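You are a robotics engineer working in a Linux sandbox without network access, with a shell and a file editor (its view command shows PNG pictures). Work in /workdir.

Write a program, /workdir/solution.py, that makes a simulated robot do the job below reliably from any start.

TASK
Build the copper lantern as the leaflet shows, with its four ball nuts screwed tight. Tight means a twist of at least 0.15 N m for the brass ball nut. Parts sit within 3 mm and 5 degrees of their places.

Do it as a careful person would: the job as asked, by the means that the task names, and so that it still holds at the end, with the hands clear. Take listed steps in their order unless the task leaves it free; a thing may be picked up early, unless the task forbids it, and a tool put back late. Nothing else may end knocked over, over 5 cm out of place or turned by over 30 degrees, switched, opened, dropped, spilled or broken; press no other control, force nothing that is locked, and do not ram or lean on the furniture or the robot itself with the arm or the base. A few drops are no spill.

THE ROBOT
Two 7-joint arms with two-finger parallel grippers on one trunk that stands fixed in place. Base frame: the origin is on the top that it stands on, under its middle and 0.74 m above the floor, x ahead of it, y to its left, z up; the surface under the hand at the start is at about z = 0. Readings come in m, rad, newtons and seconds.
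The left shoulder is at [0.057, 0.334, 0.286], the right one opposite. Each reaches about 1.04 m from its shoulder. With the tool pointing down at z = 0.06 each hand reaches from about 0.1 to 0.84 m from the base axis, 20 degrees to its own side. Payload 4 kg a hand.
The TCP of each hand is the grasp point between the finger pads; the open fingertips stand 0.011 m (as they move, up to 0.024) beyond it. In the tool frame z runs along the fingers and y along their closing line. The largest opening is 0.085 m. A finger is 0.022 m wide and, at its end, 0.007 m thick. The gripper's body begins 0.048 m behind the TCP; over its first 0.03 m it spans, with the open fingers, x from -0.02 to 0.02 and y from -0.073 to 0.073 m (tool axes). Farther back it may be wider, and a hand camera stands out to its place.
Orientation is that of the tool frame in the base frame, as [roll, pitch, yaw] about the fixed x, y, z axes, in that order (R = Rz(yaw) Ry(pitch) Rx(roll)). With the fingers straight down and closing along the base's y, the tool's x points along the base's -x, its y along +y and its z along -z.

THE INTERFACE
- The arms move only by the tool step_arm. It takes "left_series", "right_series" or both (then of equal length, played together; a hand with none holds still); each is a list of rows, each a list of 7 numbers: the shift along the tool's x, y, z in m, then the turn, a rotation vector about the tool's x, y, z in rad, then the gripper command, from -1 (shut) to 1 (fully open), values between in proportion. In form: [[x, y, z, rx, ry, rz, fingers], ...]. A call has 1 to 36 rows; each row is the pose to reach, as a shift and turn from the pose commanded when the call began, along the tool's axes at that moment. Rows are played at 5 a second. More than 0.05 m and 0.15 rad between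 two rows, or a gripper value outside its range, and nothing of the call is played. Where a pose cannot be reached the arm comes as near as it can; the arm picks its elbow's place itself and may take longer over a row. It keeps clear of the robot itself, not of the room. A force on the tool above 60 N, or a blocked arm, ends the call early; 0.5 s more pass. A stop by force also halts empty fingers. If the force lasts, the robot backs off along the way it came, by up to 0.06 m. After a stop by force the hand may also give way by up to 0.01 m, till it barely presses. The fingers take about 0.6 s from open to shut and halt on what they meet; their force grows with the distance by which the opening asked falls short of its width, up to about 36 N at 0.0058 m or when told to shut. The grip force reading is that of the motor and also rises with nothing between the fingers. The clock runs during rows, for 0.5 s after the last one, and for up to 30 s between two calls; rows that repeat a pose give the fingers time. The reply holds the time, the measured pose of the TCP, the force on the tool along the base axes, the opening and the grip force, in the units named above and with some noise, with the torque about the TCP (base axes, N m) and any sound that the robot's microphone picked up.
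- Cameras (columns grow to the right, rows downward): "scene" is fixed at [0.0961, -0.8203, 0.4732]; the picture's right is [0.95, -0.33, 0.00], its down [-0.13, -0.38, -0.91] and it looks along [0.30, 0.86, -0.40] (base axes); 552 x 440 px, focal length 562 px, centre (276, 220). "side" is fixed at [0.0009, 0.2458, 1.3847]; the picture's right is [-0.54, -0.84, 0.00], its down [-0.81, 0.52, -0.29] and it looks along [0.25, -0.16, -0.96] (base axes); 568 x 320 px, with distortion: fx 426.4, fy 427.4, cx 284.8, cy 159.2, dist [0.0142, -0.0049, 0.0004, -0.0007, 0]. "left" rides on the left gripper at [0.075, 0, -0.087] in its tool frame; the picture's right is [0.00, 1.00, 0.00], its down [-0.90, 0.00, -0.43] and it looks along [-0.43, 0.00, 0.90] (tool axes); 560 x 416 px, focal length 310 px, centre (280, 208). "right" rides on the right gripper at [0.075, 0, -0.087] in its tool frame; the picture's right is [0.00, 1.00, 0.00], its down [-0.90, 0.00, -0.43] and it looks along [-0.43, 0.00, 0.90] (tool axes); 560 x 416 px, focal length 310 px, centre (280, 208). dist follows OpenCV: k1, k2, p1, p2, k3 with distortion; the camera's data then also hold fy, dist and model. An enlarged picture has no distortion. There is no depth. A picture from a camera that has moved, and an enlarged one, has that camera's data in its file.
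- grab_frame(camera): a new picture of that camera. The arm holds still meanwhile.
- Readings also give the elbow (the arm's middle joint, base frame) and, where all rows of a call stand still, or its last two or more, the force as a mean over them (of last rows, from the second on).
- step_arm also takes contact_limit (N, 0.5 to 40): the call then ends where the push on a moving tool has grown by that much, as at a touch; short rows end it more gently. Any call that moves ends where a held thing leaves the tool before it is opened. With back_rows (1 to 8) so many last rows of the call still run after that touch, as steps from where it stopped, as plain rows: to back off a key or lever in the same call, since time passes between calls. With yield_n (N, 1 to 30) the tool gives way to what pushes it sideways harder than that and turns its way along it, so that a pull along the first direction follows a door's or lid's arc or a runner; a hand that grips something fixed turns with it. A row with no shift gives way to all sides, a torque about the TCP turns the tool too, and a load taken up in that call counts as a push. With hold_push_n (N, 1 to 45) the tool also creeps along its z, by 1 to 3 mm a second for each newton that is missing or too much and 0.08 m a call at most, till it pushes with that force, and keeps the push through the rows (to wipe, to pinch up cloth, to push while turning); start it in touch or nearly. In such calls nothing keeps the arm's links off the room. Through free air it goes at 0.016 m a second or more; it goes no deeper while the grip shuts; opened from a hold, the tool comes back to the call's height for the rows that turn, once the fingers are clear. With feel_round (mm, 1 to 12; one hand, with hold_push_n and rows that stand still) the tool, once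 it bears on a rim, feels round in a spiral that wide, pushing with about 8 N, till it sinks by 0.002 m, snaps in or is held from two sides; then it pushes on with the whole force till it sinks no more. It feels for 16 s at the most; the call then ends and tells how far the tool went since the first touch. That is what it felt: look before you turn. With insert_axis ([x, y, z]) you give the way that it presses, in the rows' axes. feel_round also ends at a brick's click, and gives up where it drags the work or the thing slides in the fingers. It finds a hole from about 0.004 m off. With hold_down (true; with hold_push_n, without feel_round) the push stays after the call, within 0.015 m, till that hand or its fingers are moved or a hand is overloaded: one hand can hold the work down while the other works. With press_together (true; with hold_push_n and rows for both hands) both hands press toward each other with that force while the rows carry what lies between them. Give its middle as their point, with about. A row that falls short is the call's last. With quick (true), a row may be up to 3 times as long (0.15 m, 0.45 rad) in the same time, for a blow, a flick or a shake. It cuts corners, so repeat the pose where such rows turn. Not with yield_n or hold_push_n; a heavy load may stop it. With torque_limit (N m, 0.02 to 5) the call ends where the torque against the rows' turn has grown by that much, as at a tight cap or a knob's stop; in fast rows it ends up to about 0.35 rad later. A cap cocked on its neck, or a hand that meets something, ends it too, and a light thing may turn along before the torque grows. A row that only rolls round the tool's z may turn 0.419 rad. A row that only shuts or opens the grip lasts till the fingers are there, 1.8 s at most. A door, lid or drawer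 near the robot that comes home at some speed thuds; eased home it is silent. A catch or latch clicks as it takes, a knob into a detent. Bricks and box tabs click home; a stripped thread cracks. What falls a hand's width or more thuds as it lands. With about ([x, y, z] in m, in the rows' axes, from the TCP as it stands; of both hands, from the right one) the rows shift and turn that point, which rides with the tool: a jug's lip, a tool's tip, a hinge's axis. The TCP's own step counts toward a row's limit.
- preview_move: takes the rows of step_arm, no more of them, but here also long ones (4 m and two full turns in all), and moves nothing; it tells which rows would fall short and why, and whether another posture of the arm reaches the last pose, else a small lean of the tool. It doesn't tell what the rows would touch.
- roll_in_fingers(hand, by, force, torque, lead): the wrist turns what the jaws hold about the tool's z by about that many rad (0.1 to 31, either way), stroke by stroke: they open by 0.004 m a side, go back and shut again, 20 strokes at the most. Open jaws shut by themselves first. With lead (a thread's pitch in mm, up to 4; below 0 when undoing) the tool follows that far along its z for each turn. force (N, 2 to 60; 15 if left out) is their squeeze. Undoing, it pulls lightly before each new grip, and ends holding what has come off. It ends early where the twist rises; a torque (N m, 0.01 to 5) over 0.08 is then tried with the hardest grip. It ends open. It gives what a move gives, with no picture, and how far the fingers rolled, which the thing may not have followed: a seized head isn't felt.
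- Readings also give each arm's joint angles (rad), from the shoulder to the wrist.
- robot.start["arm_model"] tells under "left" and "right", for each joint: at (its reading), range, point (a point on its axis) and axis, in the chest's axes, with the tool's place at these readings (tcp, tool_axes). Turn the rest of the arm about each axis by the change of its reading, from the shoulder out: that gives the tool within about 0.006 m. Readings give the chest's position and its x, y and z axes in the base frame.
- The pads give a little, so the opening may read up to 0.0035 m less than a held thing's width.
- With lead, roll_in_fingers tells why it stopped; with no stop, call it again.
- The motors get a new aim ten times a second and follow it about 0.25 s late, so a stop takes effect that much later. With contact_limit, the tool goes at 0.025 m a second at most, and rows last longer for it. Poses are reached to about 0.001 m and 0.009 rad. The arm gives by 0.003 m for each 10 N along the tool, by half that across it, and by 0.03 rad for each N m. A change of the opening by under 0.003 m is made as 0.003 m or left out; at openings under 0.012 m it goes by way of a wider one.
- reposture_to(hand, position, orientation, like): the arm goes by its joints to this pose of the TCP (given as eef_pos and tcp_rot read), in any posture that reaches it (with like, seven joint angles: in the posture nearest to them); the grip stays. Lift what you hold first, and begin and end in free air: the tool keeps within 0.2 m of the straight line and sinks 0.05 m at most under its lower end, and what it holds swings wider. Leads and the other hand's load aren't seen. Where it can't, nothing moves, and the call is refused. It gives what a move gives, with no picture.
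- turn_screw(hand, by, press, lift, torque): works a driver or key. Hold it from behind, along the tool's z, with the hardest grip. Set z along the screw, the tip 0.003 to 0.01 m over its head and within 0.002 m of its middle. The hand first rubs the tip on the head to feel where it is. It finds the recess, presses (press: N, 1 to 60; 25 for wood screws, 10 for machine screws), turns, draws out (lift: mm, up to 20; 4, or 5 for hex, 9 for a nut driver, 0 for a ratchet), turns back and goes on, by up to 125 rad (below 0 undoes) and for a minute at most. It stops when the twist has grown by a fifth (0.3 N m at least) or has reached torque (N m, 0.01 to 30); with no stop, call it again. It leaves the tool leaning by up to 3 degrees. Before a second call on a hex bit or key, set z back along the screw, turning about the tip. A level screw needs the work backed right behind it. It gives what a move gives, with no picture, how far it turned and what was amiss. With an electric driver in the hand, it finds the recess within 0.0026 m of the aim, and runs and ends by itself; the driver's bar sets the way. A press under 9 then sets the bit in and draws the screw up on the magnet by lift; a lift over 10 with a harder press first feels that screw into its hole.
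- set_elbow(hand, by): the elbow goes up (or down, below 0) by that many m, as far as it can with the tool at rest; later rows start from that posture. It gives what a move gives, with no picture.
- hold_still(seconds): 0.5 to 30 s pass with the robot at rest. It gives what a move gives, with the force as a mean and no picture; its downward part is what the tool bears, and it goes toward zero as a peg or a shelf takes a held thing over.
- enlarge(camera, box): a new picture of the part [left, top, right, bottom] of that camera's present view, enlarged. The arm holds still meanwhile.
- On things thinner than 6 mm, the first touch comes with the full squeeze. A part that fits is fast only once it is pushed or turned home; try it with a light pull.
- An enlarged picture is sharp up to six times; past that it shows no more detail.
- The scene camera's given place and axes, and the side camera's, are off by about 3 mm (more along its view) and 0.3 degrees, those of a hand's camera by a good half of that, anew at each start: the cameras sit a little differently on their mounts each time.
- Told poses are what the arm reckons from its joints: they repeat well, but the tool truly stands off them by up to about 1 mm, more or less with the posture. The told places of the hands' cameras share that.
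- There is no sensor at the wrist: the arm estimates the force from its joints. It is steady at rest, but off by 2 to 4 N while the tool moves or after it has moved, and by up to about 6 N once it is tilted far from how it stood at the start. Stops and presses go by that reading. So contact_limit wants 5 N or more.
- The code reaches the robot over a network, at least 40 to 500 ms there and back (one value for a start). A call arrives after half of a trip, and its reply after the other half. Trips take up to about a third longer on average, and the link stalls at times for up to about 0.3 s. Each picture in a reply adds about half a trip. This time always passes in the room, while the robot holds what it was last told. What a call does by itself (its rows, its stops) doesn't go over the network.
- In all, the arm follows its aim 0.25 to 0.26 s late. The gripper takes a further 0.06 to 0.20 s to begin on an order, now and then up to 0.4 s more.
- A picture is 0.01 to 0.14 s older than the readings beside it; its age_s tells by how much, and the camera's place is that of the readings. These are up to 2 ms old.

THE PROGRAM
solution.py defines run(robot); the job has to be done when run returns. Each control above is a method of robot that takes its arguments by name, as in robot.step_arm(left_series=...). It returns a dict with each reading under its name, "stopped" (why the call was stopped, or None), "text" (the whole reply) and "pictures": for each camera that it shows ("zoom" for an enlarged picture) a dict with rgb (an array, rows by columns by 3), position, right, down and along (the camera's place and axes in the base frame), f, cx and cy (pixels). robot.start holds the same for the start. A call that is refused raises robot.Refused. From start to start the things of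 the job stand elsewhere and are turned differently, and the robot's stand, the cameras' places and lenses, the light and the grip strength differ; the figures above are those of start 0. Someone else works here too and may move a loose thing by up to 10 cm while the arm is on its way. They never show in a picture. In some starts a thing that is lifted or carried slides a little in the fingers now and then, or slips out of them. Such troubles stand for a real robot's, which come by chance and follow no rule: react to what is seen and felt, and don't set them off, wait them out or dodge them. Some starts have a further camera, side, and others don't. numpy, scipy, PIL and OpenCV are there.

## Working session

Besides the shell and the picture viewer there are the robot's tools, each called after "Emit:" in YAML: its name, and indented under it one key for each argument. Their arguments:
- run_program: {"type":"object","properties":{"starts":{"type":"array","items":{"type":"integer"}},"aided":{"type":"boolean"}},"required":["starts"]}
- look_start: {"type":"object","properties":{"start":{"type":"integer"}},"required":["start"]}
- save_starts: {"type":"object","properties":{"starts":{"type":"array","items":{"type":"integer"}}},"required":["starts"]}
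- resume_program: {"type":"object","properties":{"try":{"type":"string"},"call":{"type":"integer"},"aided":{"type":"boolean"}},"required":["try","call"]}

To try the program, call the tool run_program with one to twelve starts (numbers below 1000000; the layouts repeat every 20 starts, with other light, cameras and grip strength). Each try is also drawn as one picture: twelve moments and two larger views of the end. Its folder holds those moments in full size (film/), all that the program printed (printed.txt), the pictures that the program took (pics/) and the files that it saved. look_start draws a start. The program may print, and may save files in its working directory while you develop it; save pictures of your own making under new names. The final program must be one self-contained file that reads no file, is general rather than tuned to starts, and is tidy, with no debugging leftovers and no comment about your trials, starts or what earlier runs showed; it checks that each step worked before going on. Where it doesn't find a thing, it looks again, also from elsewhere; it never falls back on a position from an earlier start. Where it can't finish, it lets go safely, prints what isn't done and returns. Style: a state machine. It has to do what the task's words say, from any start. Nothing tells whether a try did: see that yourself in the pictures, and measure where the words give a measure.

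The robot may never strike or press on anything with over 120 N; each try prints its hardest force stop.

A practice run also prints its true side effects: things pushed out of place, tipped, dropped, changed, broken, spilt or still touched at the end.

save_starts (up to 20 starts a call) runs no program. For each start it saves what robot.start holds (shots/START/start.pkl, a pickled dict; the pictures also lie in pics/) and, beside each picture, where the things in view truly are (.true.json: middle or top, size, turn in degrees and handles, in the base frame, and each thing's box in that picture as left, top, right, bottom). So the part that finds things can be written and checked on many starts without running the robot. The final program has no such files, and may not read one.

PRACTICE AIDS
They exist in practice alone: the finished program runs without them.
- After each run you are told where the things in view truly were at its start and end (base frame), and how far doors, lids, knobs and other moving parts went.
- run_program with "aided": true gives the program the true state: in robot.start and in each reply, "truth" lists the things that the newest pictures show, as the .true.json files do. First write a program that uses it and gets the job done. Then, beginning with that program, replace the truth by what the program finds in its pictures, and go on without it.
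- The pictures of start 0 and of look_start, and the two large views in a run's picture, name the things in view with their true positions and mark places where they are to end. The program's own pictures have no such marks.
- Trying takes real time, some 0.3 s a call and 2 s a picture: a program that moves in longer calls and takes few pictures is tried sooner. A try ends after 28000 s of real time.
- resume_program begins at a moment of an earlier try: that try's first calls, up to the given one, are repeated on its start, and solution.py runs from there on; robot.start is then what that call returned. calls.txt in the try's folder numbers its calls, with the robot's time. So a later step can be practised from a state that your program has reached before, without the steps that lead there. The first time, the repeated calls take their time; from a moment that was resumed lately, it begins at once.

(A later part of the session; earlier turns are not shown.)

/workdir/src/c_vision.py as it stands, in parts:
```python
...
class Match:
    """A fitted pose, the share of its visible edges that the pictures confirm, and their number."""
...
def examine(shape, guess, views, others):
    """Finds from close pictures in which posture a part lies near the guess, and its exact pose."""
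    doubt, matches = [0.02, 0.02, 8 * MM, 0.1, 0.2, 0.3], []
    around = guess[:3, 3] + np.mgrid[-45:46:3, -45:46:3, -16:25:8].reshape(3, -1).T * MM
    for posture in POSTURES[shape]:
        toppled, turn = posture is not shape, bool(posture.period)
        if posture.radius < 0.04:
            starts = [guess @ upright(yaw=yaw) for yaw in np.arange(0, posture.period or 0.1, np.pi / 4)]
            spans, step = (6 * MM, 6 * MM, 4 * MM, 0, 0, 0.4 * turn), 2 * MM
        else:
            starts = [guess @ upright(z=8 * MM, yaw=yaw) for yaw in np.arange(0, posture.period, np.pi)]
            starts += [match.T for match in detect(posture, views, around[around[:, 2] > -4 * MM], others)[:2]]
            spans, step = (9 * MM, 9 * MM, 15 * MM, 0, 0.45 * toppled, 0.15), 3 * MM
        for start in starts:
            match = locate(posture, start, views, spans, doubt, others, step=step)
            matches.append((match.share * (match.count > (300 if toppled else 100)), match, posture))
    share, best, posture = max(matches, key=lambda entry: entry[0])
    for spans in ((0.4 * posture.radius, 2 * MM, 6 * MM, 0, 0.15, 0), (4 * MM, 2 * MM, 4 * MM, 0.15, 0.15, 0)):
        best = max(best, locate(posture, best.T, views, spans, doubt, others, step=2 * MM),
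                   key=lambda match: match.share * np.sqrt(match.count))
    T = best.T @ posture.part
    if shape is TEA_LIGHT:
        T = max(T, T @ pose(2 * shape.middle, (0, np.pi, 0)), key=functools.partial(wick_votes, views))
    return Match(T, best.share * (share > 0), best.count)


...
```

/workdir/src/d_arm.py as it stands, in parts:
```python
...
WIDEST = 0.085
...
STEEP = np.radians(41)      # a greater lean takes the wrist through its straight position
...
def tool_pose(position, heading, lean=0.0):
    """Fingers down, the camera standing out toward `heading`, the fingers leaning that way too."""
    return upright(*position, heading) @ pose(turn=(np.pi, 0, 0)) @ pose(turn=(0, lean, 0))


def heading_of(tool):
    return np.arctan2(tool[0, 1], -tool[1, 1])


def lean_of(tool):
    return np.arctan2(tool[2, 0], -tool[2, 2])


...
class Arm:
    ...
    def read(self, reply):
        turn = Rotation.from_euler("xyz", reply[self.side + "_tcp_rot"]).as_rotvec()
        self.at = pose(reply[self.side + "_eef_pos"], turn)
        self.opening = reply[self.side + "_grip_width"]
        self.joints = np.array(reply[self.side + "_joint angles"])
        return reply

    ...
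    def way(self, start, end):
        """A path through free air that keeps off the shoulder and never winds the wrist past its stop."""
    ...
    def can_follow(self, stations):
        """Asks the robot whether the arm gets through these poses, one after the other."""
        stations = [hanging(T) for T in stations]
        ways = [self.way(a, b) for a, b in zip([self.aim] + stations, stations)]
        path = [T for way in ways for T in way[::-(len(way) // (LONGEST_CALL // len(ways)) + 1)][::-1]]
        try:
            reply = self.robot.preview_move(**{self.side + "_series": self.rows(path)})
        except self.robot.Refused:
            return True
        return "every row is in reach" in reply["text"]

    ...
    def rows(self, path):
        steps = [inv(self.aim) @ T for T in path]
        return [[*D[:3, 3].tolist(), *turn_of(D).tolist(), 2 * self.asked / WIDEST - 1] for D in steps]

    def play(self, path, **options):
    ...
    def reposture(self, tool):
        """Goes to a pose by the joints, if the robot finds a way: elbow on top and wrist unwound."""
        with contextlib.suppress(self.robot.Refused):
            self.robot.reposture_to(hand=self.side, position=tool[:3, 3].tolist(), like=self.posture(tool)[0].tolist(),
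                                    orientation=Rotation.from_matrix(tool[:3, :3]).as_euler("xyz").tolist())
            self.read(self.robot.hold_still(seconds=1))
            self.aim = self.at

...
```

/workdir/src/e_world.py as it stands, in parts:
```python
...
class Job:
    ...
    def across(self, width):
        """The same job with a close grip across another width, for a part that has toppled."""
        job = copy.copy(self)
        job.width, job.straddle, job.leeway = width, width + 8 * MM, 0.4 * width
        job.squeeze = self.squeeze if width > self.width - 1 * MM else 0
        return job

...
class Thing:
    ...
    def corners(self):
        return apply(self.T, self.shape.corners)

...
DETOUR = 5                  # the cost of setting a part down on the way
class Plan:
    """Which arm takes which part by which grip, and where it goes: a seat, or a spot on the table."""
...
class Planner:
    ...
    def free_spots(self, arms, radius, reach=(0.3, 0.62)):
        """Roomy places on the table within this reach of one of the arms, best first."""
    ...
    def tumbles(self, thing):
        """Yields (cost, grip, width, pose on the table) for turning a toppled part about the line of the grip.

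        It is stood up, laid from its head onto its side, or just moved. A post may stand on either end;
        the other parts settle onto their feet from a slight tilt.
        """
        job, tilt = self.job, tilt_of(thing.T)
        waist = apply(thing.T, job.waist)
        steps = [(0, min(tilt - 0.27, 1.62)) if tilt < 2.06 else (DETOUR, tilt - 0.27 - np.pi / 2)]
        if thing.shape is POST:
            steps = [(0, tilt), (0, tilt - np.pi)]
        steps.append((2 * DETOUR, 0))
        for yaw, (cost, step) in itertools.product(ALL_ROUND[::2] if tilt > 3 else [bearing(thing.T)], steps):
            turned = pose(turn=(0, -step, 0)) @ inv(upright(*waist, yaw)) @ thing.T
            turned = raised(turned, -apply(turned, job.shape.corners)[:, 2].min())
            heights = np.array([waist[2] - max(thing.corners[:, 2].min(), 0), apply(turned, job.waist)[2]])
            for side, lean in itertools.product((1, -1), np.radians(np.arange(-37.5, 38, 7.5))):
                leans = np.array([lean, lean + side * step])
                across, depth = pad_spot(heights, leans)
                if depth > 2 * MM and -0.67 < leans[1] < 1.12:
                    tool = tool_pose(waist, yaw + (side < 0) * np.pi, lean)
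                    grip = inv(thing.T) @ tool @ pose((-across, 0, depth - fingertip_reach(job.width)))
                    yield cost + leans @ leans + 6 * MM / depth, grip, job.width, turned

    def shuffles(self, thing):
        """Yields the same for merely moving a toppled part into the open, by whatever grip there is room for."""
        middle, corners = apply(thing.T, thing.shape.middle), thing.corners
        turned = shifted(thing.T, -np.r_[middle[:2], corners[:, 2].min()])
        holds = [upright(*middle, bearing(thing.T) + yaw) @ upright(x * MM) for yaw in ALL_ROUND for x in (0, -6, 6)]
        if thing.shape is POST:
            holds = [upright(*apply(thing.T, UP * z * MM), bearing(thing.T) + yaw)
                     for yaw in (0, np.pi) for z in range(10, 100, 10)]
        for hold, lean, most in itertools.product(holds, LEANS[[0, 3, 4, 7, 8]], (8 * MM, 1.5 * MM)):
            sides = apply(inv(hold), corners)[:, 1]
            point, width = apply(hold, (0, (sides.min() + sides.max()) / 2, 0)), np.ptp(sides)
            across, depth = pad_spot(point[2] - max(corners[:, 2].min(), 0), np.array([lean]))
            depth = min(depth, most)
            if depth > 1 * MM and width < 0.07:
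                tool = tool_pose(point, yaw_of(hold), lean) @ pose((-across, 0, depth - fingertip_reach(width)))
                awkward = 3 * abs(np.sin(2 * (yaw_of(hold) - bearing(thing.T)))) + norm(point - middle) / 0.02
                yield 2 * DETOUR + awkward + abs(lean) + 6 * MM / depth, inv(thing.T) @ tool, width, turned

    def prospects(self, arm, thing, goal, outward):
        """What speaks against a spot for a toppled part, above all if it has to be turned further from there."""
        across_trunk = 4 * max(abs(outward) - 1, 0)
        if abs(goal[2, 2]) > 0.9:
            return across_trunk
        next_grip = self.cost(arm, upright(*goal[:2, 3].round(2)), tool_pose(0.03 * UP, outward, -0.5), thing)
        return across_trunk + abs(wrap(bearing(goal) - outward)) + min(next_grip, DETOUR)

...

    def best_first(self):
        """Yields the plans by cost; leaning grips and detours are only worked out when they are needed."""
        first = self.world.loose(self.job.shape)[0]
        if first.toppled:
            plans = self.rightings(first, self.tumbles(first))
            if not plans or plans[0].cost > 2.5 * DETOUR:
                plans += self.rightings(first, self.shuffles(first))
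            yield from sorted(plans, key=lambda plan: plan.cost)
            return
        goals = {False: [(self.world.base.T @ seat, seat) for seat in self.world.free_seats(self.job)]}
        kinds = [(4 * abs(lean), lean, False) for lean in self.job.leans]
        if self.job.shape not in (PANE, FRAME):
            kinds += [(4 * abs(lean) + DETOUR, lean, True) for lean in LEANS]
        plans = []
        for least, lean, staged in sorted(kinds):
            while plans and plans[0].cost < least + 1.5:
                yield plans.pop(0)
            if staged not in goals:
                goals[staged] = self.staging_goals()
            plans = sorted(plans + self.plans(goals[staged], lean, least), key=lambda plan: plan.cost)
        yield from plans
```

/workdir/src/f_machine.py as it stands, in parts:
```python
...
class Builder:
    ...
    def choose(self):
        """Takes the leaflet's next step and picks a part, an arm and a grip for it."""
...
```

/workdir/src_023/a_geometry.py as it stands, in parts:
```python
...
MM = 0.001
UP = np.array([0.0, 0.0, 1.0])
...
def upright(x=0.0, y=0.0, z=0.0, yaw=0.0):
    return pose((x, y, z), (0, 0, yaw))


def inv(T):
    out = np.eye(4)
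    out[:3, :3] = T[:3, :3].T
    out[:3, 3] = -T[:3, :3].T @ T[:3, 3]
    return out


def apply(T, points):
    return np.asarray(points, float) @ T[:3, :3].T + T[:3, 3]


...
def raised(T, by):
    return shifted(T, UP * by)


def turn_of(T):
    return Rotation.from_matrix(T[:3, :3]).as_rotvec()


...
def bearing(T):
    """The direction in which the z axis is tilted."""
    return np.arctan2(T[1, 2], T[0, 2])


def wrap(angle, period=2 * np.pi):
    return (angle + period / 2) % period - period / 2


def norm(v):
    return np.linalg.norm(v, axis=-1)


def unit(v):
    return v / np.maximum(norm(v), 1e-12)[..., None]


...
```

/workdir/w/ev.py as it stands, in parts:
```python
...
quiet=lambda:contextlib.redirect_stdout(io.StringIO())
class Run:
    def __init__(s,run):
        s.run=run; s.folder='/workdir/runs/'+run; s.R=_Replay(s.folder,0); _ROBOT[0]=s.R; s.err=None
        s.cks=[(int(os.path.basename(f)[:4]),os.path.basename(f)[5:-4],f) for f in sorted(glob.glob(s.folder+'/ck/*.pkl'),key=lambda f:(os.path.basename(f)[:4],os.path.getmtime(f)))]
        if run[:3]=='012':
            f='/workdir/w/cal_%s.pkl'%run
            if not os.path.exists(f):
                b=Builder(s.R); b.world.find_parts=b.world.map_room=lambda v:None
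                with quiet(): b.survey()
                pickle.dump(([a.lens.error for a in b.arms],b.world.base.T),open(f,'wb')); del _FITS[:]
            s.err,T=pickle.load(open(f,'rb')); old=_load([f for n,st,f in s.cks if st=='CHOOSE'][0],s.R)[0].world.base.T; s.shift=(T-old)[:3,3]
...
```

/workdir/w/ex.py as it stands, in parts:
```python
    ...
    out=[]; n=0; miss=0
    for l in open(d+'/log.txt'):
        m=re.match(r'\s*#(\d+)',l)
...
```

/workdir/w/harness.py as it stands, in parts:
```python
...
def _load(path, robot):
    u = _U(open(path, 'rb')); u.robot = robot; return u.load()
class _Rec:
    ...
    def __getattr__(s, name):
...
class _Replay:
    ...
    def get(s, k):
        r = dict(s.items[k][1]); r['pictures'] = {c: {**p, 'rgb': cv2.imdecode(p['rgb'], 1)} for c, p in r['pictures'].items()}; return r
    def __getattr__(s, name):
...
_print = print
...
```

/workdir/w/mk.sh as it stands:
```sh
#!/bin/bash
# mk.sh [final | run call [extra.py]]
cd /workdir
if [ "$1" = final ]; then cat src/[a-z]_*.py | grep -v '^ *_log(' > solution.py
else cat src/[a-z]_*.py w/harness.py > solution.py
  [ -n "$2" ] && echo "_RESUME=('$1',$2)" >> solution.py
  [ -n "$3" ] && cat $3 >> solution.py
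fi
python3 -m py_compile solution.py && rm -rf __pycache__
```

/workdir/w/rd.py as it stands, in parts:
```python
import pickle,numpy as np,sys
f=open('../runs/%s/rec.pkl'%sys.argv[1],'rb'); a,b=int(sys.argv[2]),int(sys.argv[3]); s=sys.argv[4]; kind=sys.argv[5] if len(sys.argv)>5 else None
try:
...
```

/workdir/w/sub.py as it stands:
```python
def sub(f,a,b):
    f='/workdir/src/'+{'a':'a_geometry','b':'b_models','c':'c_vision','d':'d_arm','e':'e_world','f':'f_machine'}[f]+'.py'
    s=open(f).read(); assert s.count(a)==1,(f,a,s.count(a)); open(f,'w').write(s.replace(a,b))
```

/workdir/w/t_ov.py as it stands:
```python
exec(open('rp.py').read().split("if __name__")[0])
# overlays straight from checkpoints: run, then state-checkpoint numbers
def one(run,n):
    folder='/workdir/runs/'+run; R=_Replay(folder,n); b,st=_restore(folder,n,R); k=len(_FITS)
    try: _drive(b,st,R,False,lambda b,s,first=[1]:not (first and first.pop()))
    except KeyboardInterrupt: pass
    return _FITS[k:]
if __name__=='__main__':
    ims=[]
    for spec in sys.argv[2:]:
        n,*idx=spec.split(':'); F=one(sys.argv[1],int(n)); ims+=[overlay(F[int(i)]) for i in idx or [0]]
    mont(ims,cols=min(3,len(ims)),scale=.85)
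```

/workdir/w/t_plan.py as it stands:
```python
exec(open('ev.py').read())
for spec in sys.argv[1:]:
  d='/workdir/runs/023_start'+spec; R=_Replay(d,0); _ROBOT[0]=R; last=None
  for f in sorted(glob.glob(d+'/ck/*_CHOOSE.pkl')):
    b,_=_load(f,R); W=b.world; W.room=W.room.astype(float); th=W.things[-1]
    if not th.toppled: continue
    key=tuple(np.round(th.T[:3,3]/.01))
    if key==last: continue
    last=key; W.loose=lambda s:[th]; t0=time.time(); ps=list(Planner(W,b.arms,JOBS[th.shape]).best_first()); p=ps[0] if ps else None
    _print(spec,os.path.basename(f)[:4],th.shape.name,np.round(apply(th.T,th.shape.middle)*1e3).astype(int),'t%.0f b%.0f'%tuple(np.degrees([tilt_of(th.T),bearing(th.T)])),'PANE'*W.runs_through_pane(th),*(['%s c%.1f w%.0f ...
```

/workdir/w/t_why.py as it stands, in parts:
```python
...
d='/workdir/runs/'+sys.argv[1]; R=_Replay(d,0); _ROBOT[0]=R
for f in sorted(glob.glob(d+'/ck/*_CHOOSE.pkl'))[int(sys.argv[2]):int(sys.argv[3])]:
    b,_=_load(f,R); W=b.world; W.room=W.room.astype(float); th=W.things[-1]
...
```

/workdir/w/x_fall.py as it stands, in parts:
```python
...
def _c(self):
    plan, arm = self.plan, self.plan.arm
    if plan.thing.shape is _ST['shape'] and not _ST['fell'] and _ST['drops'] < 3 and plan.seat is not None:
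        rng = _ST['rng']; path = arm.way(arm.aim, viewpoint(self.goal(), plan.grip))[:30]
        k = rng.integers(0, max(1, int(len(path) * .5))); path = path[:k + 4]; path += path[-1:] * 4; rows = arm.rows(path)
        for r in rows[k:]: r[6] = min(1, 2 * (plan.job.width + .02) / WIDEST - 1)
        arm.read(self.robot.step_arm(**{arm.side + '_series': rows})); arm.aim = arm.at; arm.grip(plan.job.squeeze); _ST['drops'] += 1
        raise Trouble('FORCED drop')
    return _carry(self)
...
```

```bash
cd /workdir/w; cat > t_pv.py <<'E'
exec(open('ev.py').read())
import collections
C=collections.Counter()
for d in sorted(glob.glob('/workdir/runs/'+sys.argv[1]+'*')):
  R=_Replay(d,0); _ROBOT[0]=R
  for f in sorted(glob.glob(d+'/ck/*_CHOOSE.pkl')):
    n=int(os.path.basename(f)[:4]); ks=[]
    for k in range(n+1,n+40):
        if k not in R.items or R.items[k][0] not in('preview_move','step_arm','reposture_to','hold_still'): break
        if R.items[k][0]=='preview_move':
            ks.append(k)
            if 'every row' in R.items[k][1].get('text',''): break
    C['ok']+=bool(ks)
    if len(ks)<2: continue
    b,_=_load(f,R); W=b.world; W.room=W.room.astype(float); R.n=n; out=[]
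    if W.things[-1].askew: th=W.things[-1]; W.loose=lambda s:[th]
    def pv(**kw):
        rows=np.array(list(kw.values())[0]); r=_Replay.__getattr__(R,'preview_move')(**kw); j=norm(np.diff(rows[:,3:6],axis=0))
        out.append('%s jump %.1f@%d'%(r['text'].replace('hand would fall short: ','')[:14]+'..'+r['text'].split('(')[-1][:22] if 'every' not in r['text'] else 'OK',j.max(),j.argmax()+2)); return r
    R.preview_move=pv
    try:
        with quiet(): b.choose()
    except BaseException as e: out.append(repr(e)[:40])
    del R.preview_move
    _print(d[-7:],n,out[:3],len(out),flush=True)
    if sum(C.values())>int(sys.argv[2]): sys.exit()
_print(C)
E
grep -c 'would fall short' ../runs/020_*/log.txt ../runs/019_*/log.txt | tr '\n' ' ' | sed 's/..\/runs\///g; s/\/log.txt//g'; timeout 200 python3 t_pv.py 024_start107 1000;  grep -h 'would fall short' ../runs/020_*/log.txt | cut -c1-220 | head -12
```

```text
020_start34:3 020_start43:1 020_start46:1 020_start47:0 020_start48:0 020_start49:1 020_start50:3 020_start51:5 020_start52:0 020_start53:0 020_start54:4 020_start55:0 019_start34:5 019_start35:0 019_start36:0 019_start37:1 019_start38:0 019_start39:3 019_start40:3 019_start41:0 019_start42:2 019_start43:0 019_start44:1 019_start45:0 tart107 42 ["Trouble('left arm: the arm fell short')"] 1
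tart107 301 ['left row 17, 1..row 17: the arm would  jump 5.8@16', 'left row 16, 1..1 is at the shoulder); jump 5.9@17', 'left row 16, 1..1 is at the shoulder); jump 5.8@16'] 4
tart107 349 ['left row 16, 1..1 is at the shoulder); jump 5.8@16', 'left row 17, 1..1 is at the shoulder); jump 5.8@17', 'left row 16, 1..1 is at the shoulder); jump 5.8@17'] 7
Counter({'ok': 8})
  #46 preview_move: left hand would fall short: row 4, 5, 6, 7, 8, 9, 10, 11, 12, 13, 14, 15, 16, 17, 18, 19, 20 (row 4: the arm would meet the other arm; short by 0.032 m and 0.803 rad; another posture of the arm reache
  #47 preview_move: left hand would fall short: row 4, 5, 6, 7, 8, 9, 10, 11, 12, 13, 14, 15, 16, 17, 18, 19, 20, 21 (row 4: the arm would meet the robot's body; short by 0.017 m and 1.798 rad; another posture of the arm
  #48 preview_move: left hand would fall short: row 4, 5, 6, 7, 8, 9, 10, 11, 12, 13, 14, 15, 16, 17, 18, 19, 20, 21 (row 4: the arm would meet the robot's body; short by 0.017 m and 1.676 rad; another posture of the arm
  #174 preview_move: left hand would fall short: row 6, 7, 8, 9, 10, 11, 12, 13, 14, 15, 16, 17, 18, 19, 20 (row 6: joint 6, 7 at its end (1 is at the shoulder); short by 0.002 m and 0.942 rad; another posture of the arm
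  #196 preview_move: left hand would fall short: row 15, 16, 17, 18, 19, 20 (row 15: joint 6, 7 at its end (1 is at the shoulder); short by 0.007 m and 1.047 rad; another posture of the arm reaches the last pose)
  #44 preview_move: left hand would fall short: row 5, 6, 7, 8, 9, 10, 11, 12, 13, 14, 15, 16, 17, 18, 19, 20 (row 5: joint 6, 7 at its end (1 is at the shoulder); short by 0.005 m and 0.838 rad; another posture of the a
  #89 preview_move: right hand would fall short: row 6, 7, 8, 9, 10, 11, 12, 13 (row 6: joint 6, 7 at its end (1 is at the shoulder); short by 0.004 m and 0.401 rad; another posture of the arm reaches the last pose)
  #143 preview_move: left hand would fall short: row 6, 7, 8, 9, 10, 11, 12, 13, 14, 15, 16, 17, 18, 19, 20 (row 6: joint 6, 7 at its end (1 is at the shoulder); short by 0.001 m and 0.419 rad; another posture of the arm
  #299 preview_move: left hand would fall short: row 5, 6, 7, 8, 9, 10, 11, 12, 13, 14, 15, 16 (row 5: joint 6, 7 at its end (1 is at the shoulder); short by 0.017 m and 1.239 rad; another posture of the arm reaches the 
  #438 preview_move: left hand would fall short: row 6, 7, 8, 9, 10, 11, 12, 13, 14 (row 6: joint 6, 7 at its end (1 is at the shoulder); short by 0.003 m and 0.227 rad; another posture of the arm reaches the last pose)
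  #439 preview_move: left hand would fall short: row 6, 7, 8, 9, 10, 11, 12, 13 (row 6: joint 6, 7 at its end (1 is at the shoulder); short by 0.005 m and 0.506 rad; another posture of the arm reaches the last pose)
  #440 preview_move: left hand would fall short: row 5, 6, 13 (row 5: joint 6, 7 at its end (1 is at the shoulder); short by 0.005 m and 0.384 rad; another posture of the arm reaches the last pose)
```

```bash
cd /workdir/w; cat > e.py <<'E'
from sub import sub
sub('d','''        steps = [inv(self.aim) @ T for T in path]
        return [[*D[:3, 3].tolist(), *turn_of(D).tolist(), 2 * self.asked / WIDEST - 1] for D in steps]
''','''        """The rows for a path; their turns run on past half a turn without a jump."""
        rows, turn = [], np.zeros(3)
        for D in (inv(self.aim) @ T for T in path):
            turn = min(turn_of(D), turn_of(D) - 2 * np.pi * unit(turn_of(D)), key=lambda option: norm(option - turn))
            rows.append([*D[:3, 3].tolist(), *turn.tolist(), 2 * self.asked / WIDEST - 1])
        return rows
''')
sub('c','''    return Match(T, best.share * (share > 0), best.count)
''','''    sunk = max(-apply(T, shape.corners)[:, 2].min(), 0)
    return Match(raised(T, sunk), best.share * (share > 0 and sunk < 5 * MM), best.count)
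''')
sub('e','''waist[2] - max(thing.corners[:, 2].min(), 0)''','''waist[2] - thing.corners[:, 2].min()''')
sub('e','''point[2] - max(corners[:, 2].min(), 0)''','''point[2] - corners[:, 2].min()''')
sub('e','''leans @ leans + 6 * MM / depth''','''leans @ leans + 10 * MM / depth''')
s=open('../src/e_world.py').read()
a=s.index('    def prospects('); b=s.index('    def best_first(')
s=s[:a]+'''    def setting_down(self, arm, thing, spot, grip, job, turned):
        """The best (cost, pose) for a toppled part at a spot. A hand that leans far points away from its shoulder."""
        outward, tool, options = np.arctan2(*(spot[:3, 3] - arm.shoulder)[1::-1]), turned @ grip, []
        for twist in np.arange(-2, 3) * (0.25 if lean_of(tool) > STEEP else 1):
            goal = spot @ upright(yaw=outward + twist - heading_of(tool)) @ turned
            cost = self.cost(arm, goal, grip, None, job) + 4 * max(abs(outward) - 1, 0)
            if abs(goal[2, 2]) < 0.9:
                next_grip = self.cost(arm, spot, tool_pose(0.03 * UP, outward, -0.5), thing)
                cost += abs(wrap(bearing(goal) - outward)) + min(next_grip, DETOUR)
            options.append((cost, goal))
        return min(options, key=lambda option: option[0])

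    def rightings(self, thing, ways):
        """The plans for a toppled part, by cost."""
        shape, plans = thing.shape, []
        ways = [(cost, grip, self.job.across(width), turned) for cost, grip, width, turned in ways]
        for arm in self.arms:
            spots = {True: self.free_spots([arm], shape.radius + 0.01, (0.54, 0.76)),
                     False: self.free_spots([arm], max(shape.radius, shape.height / 2))}
            picks = [(way[0] + self.cost(arm, thing.T, way[1], thing, way[2]), *way[1:]) for way in ways]
            for pick_cost, grip, job, turned in sorted(picks, key=lambda pick: pick[0])[:6]:
                goals = [self.setting_down(arm, thing, spot, grip, job, turned)
                         for spot in spots[lean_of(turned @ grip) > STEEP]]
                plans += [Plan(pick_cost + cost, arm, thing, grip, goal, None, job)
                          for cost, goal in sorted(goals, key=lambda option: option[0])[:3]]
        return sorted((plan for plan in plans if plan.cost < np.inf), key=lambda plan: plan.cost)

'''+s[b:]
open('../src/e_world.py','w').write(s)
E
python3 e.py; sed -i 's/023_start/024_start/; s/    last=key; /    last=key; th.T=raised(th.T,max(-th.corners[:,2].min(),0)); /' t_plan.py;  (timeout 550 python3 t_plan.py 96 97 98 99 > o1.txt 2>&1 &) ; timeout 550 python3 t_plan.py 100 101 102 106 107 | cut -c1-90; sleep 3; cat o1.txt | cut -c1-90; awk 'length>120{print FILENAME": "FNR}' ../src/*
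```

```text
100 0095 ball nut [121  93  11] t148 b-9  r c6.7 w25 l-15,28 t105 [ 471 -262] [ 0.2  0.7 -
100 0143 ball nut [ 478 -261   13] t90 b10  r c4.1 w25 l-22,52 t15 [538  38] [ 0.5  1.  -0
101 0124 post [297 -58   7] t90 b173  l c14.6 w15 l20,20 t90 [370 356] [-0.1  0.6  0.   2.
101 0182 post [421 299   8] t90 b-4  l c4.1 w15 l-30,60 t0 [ 420 -180] [ 1.   1.   0.   2.
102 0227 post [417 230  29] t90 b151  l c6.8 w15 l-30,60 t180 [ 380 -280] [ 0.9  1.   0.  
106 0122 post [225 130  16] t90 b137  NONE 3s
107 0164 post [275 165  17] t90 b78  l c15.1 w15 l0,0 t90 [372 426] [-0.3  0.6  0.   2.2 -
107 0209 post [481 420   8] t90 b11  l c4.7 w15 l-30,60 t0 [ 480 -100] [ 0.6  1.   0.   2.
107 0254 post [334 439   8] t90 b21  l c4.3 w15 l-30,60 t0 [ 480 -100] [ 0.6  1.   0.   2.
107 0301 post [474 379   8] t90 b6  l c4.7 w15 l-30,60 t0 [ 480 -100] [ 0.6  1.   0.   2.2
107 0349 post [334 438   8] t90 b21  l c4.2 w15 l-30,60 t0 [ 480 -100] [ 0.6  1.   0.   2.
96 0089 ball nut [208  79  11] t147 b133  r c6.6 w25 l-22,20 t105 [ 431 -418] [-0.2  0.6 -
96 0137 ball nut [ 440 -418   13] t90 b-15  r c4.1 w25 l-15,60 t15 [239 398] [ 1.3  1.1 -0
96 0189 ball nut [471  22  11] t135 b-38  r c6.5 w25 l-15,14 t105 [ 432 -124] [ 0.5  0.6 -
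96 0237 ball nut [ 453 -111   11] t148 b29  l c6.7 w25 l-15,27 t105 [471 340] [-0.   0.7  
96 0285 ball nut [478 340  13] t90 b0  l c4.3 w25 l-30,45 t15 [498  21] [ 0.6  0.9  0.   2
96 0325 ball nut [509 328  11] t135 b175  l c7.6 w25 l22,-7 t105 [355 407] [-0.3  0.6  0. 
96 0367 ball nut [377 440  13] t91 b51  l c5.2 w25 l-15,60 t15 [ 140 -218] [ 1.2  1.1  0. 
96 0420 ball nut [443 299  13] t90 b-5  l c4.1 w25 l-30,45 t15 [498  21] [ 0.6  0.9  0.   
97 0128 post [305 104  13] t84 b163  r c3.1 w15 l-38,59 t180 [540 -20] [ 0.6  1.  -0.   2.
98 0088 ball nut [268 -20  11] t135 b-94  l c6.8 w25 l0,30 t105 [511 301] [ 0.1  0.7  0.  
98 0135 ball nut [519 300  13] t90 b-4  l c3.5 w25 l-22,52 t15 [ 499 -278] [ 0.9  1.   0. 
99 0124 candle holder [417 -26  21] t78 b-56  r c1.5 w47 l-30,33 t15 [ 473 -104] [ 0.5  0.
../src/f_machine.py: 105
```

```bash
cd /workdir; rm -rf runs/021_*/pics runs/022_*/pics runs/023_*/pics 2>/dev/null; df -h . | tail -1; cp -r src src_024; w/mk.sh "" "" w/x_fast.py; tail -5 solution.py
```

```text
/dev/vda        252G   12G   70G  15% /
# practice only: nuts are merely started on their threads, which makes a try three times quicker
THREAD = 0.2 * MM; THREAD_TURN = 1.0
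for _s in JOBS[NUT].seats: _s[2, 3] = 142.3 * MM
_roll = Arm.roll
Arm.roll = lambda self, by, torque: (_roll(self, 1.0, torque)[0] + 1, True)
```

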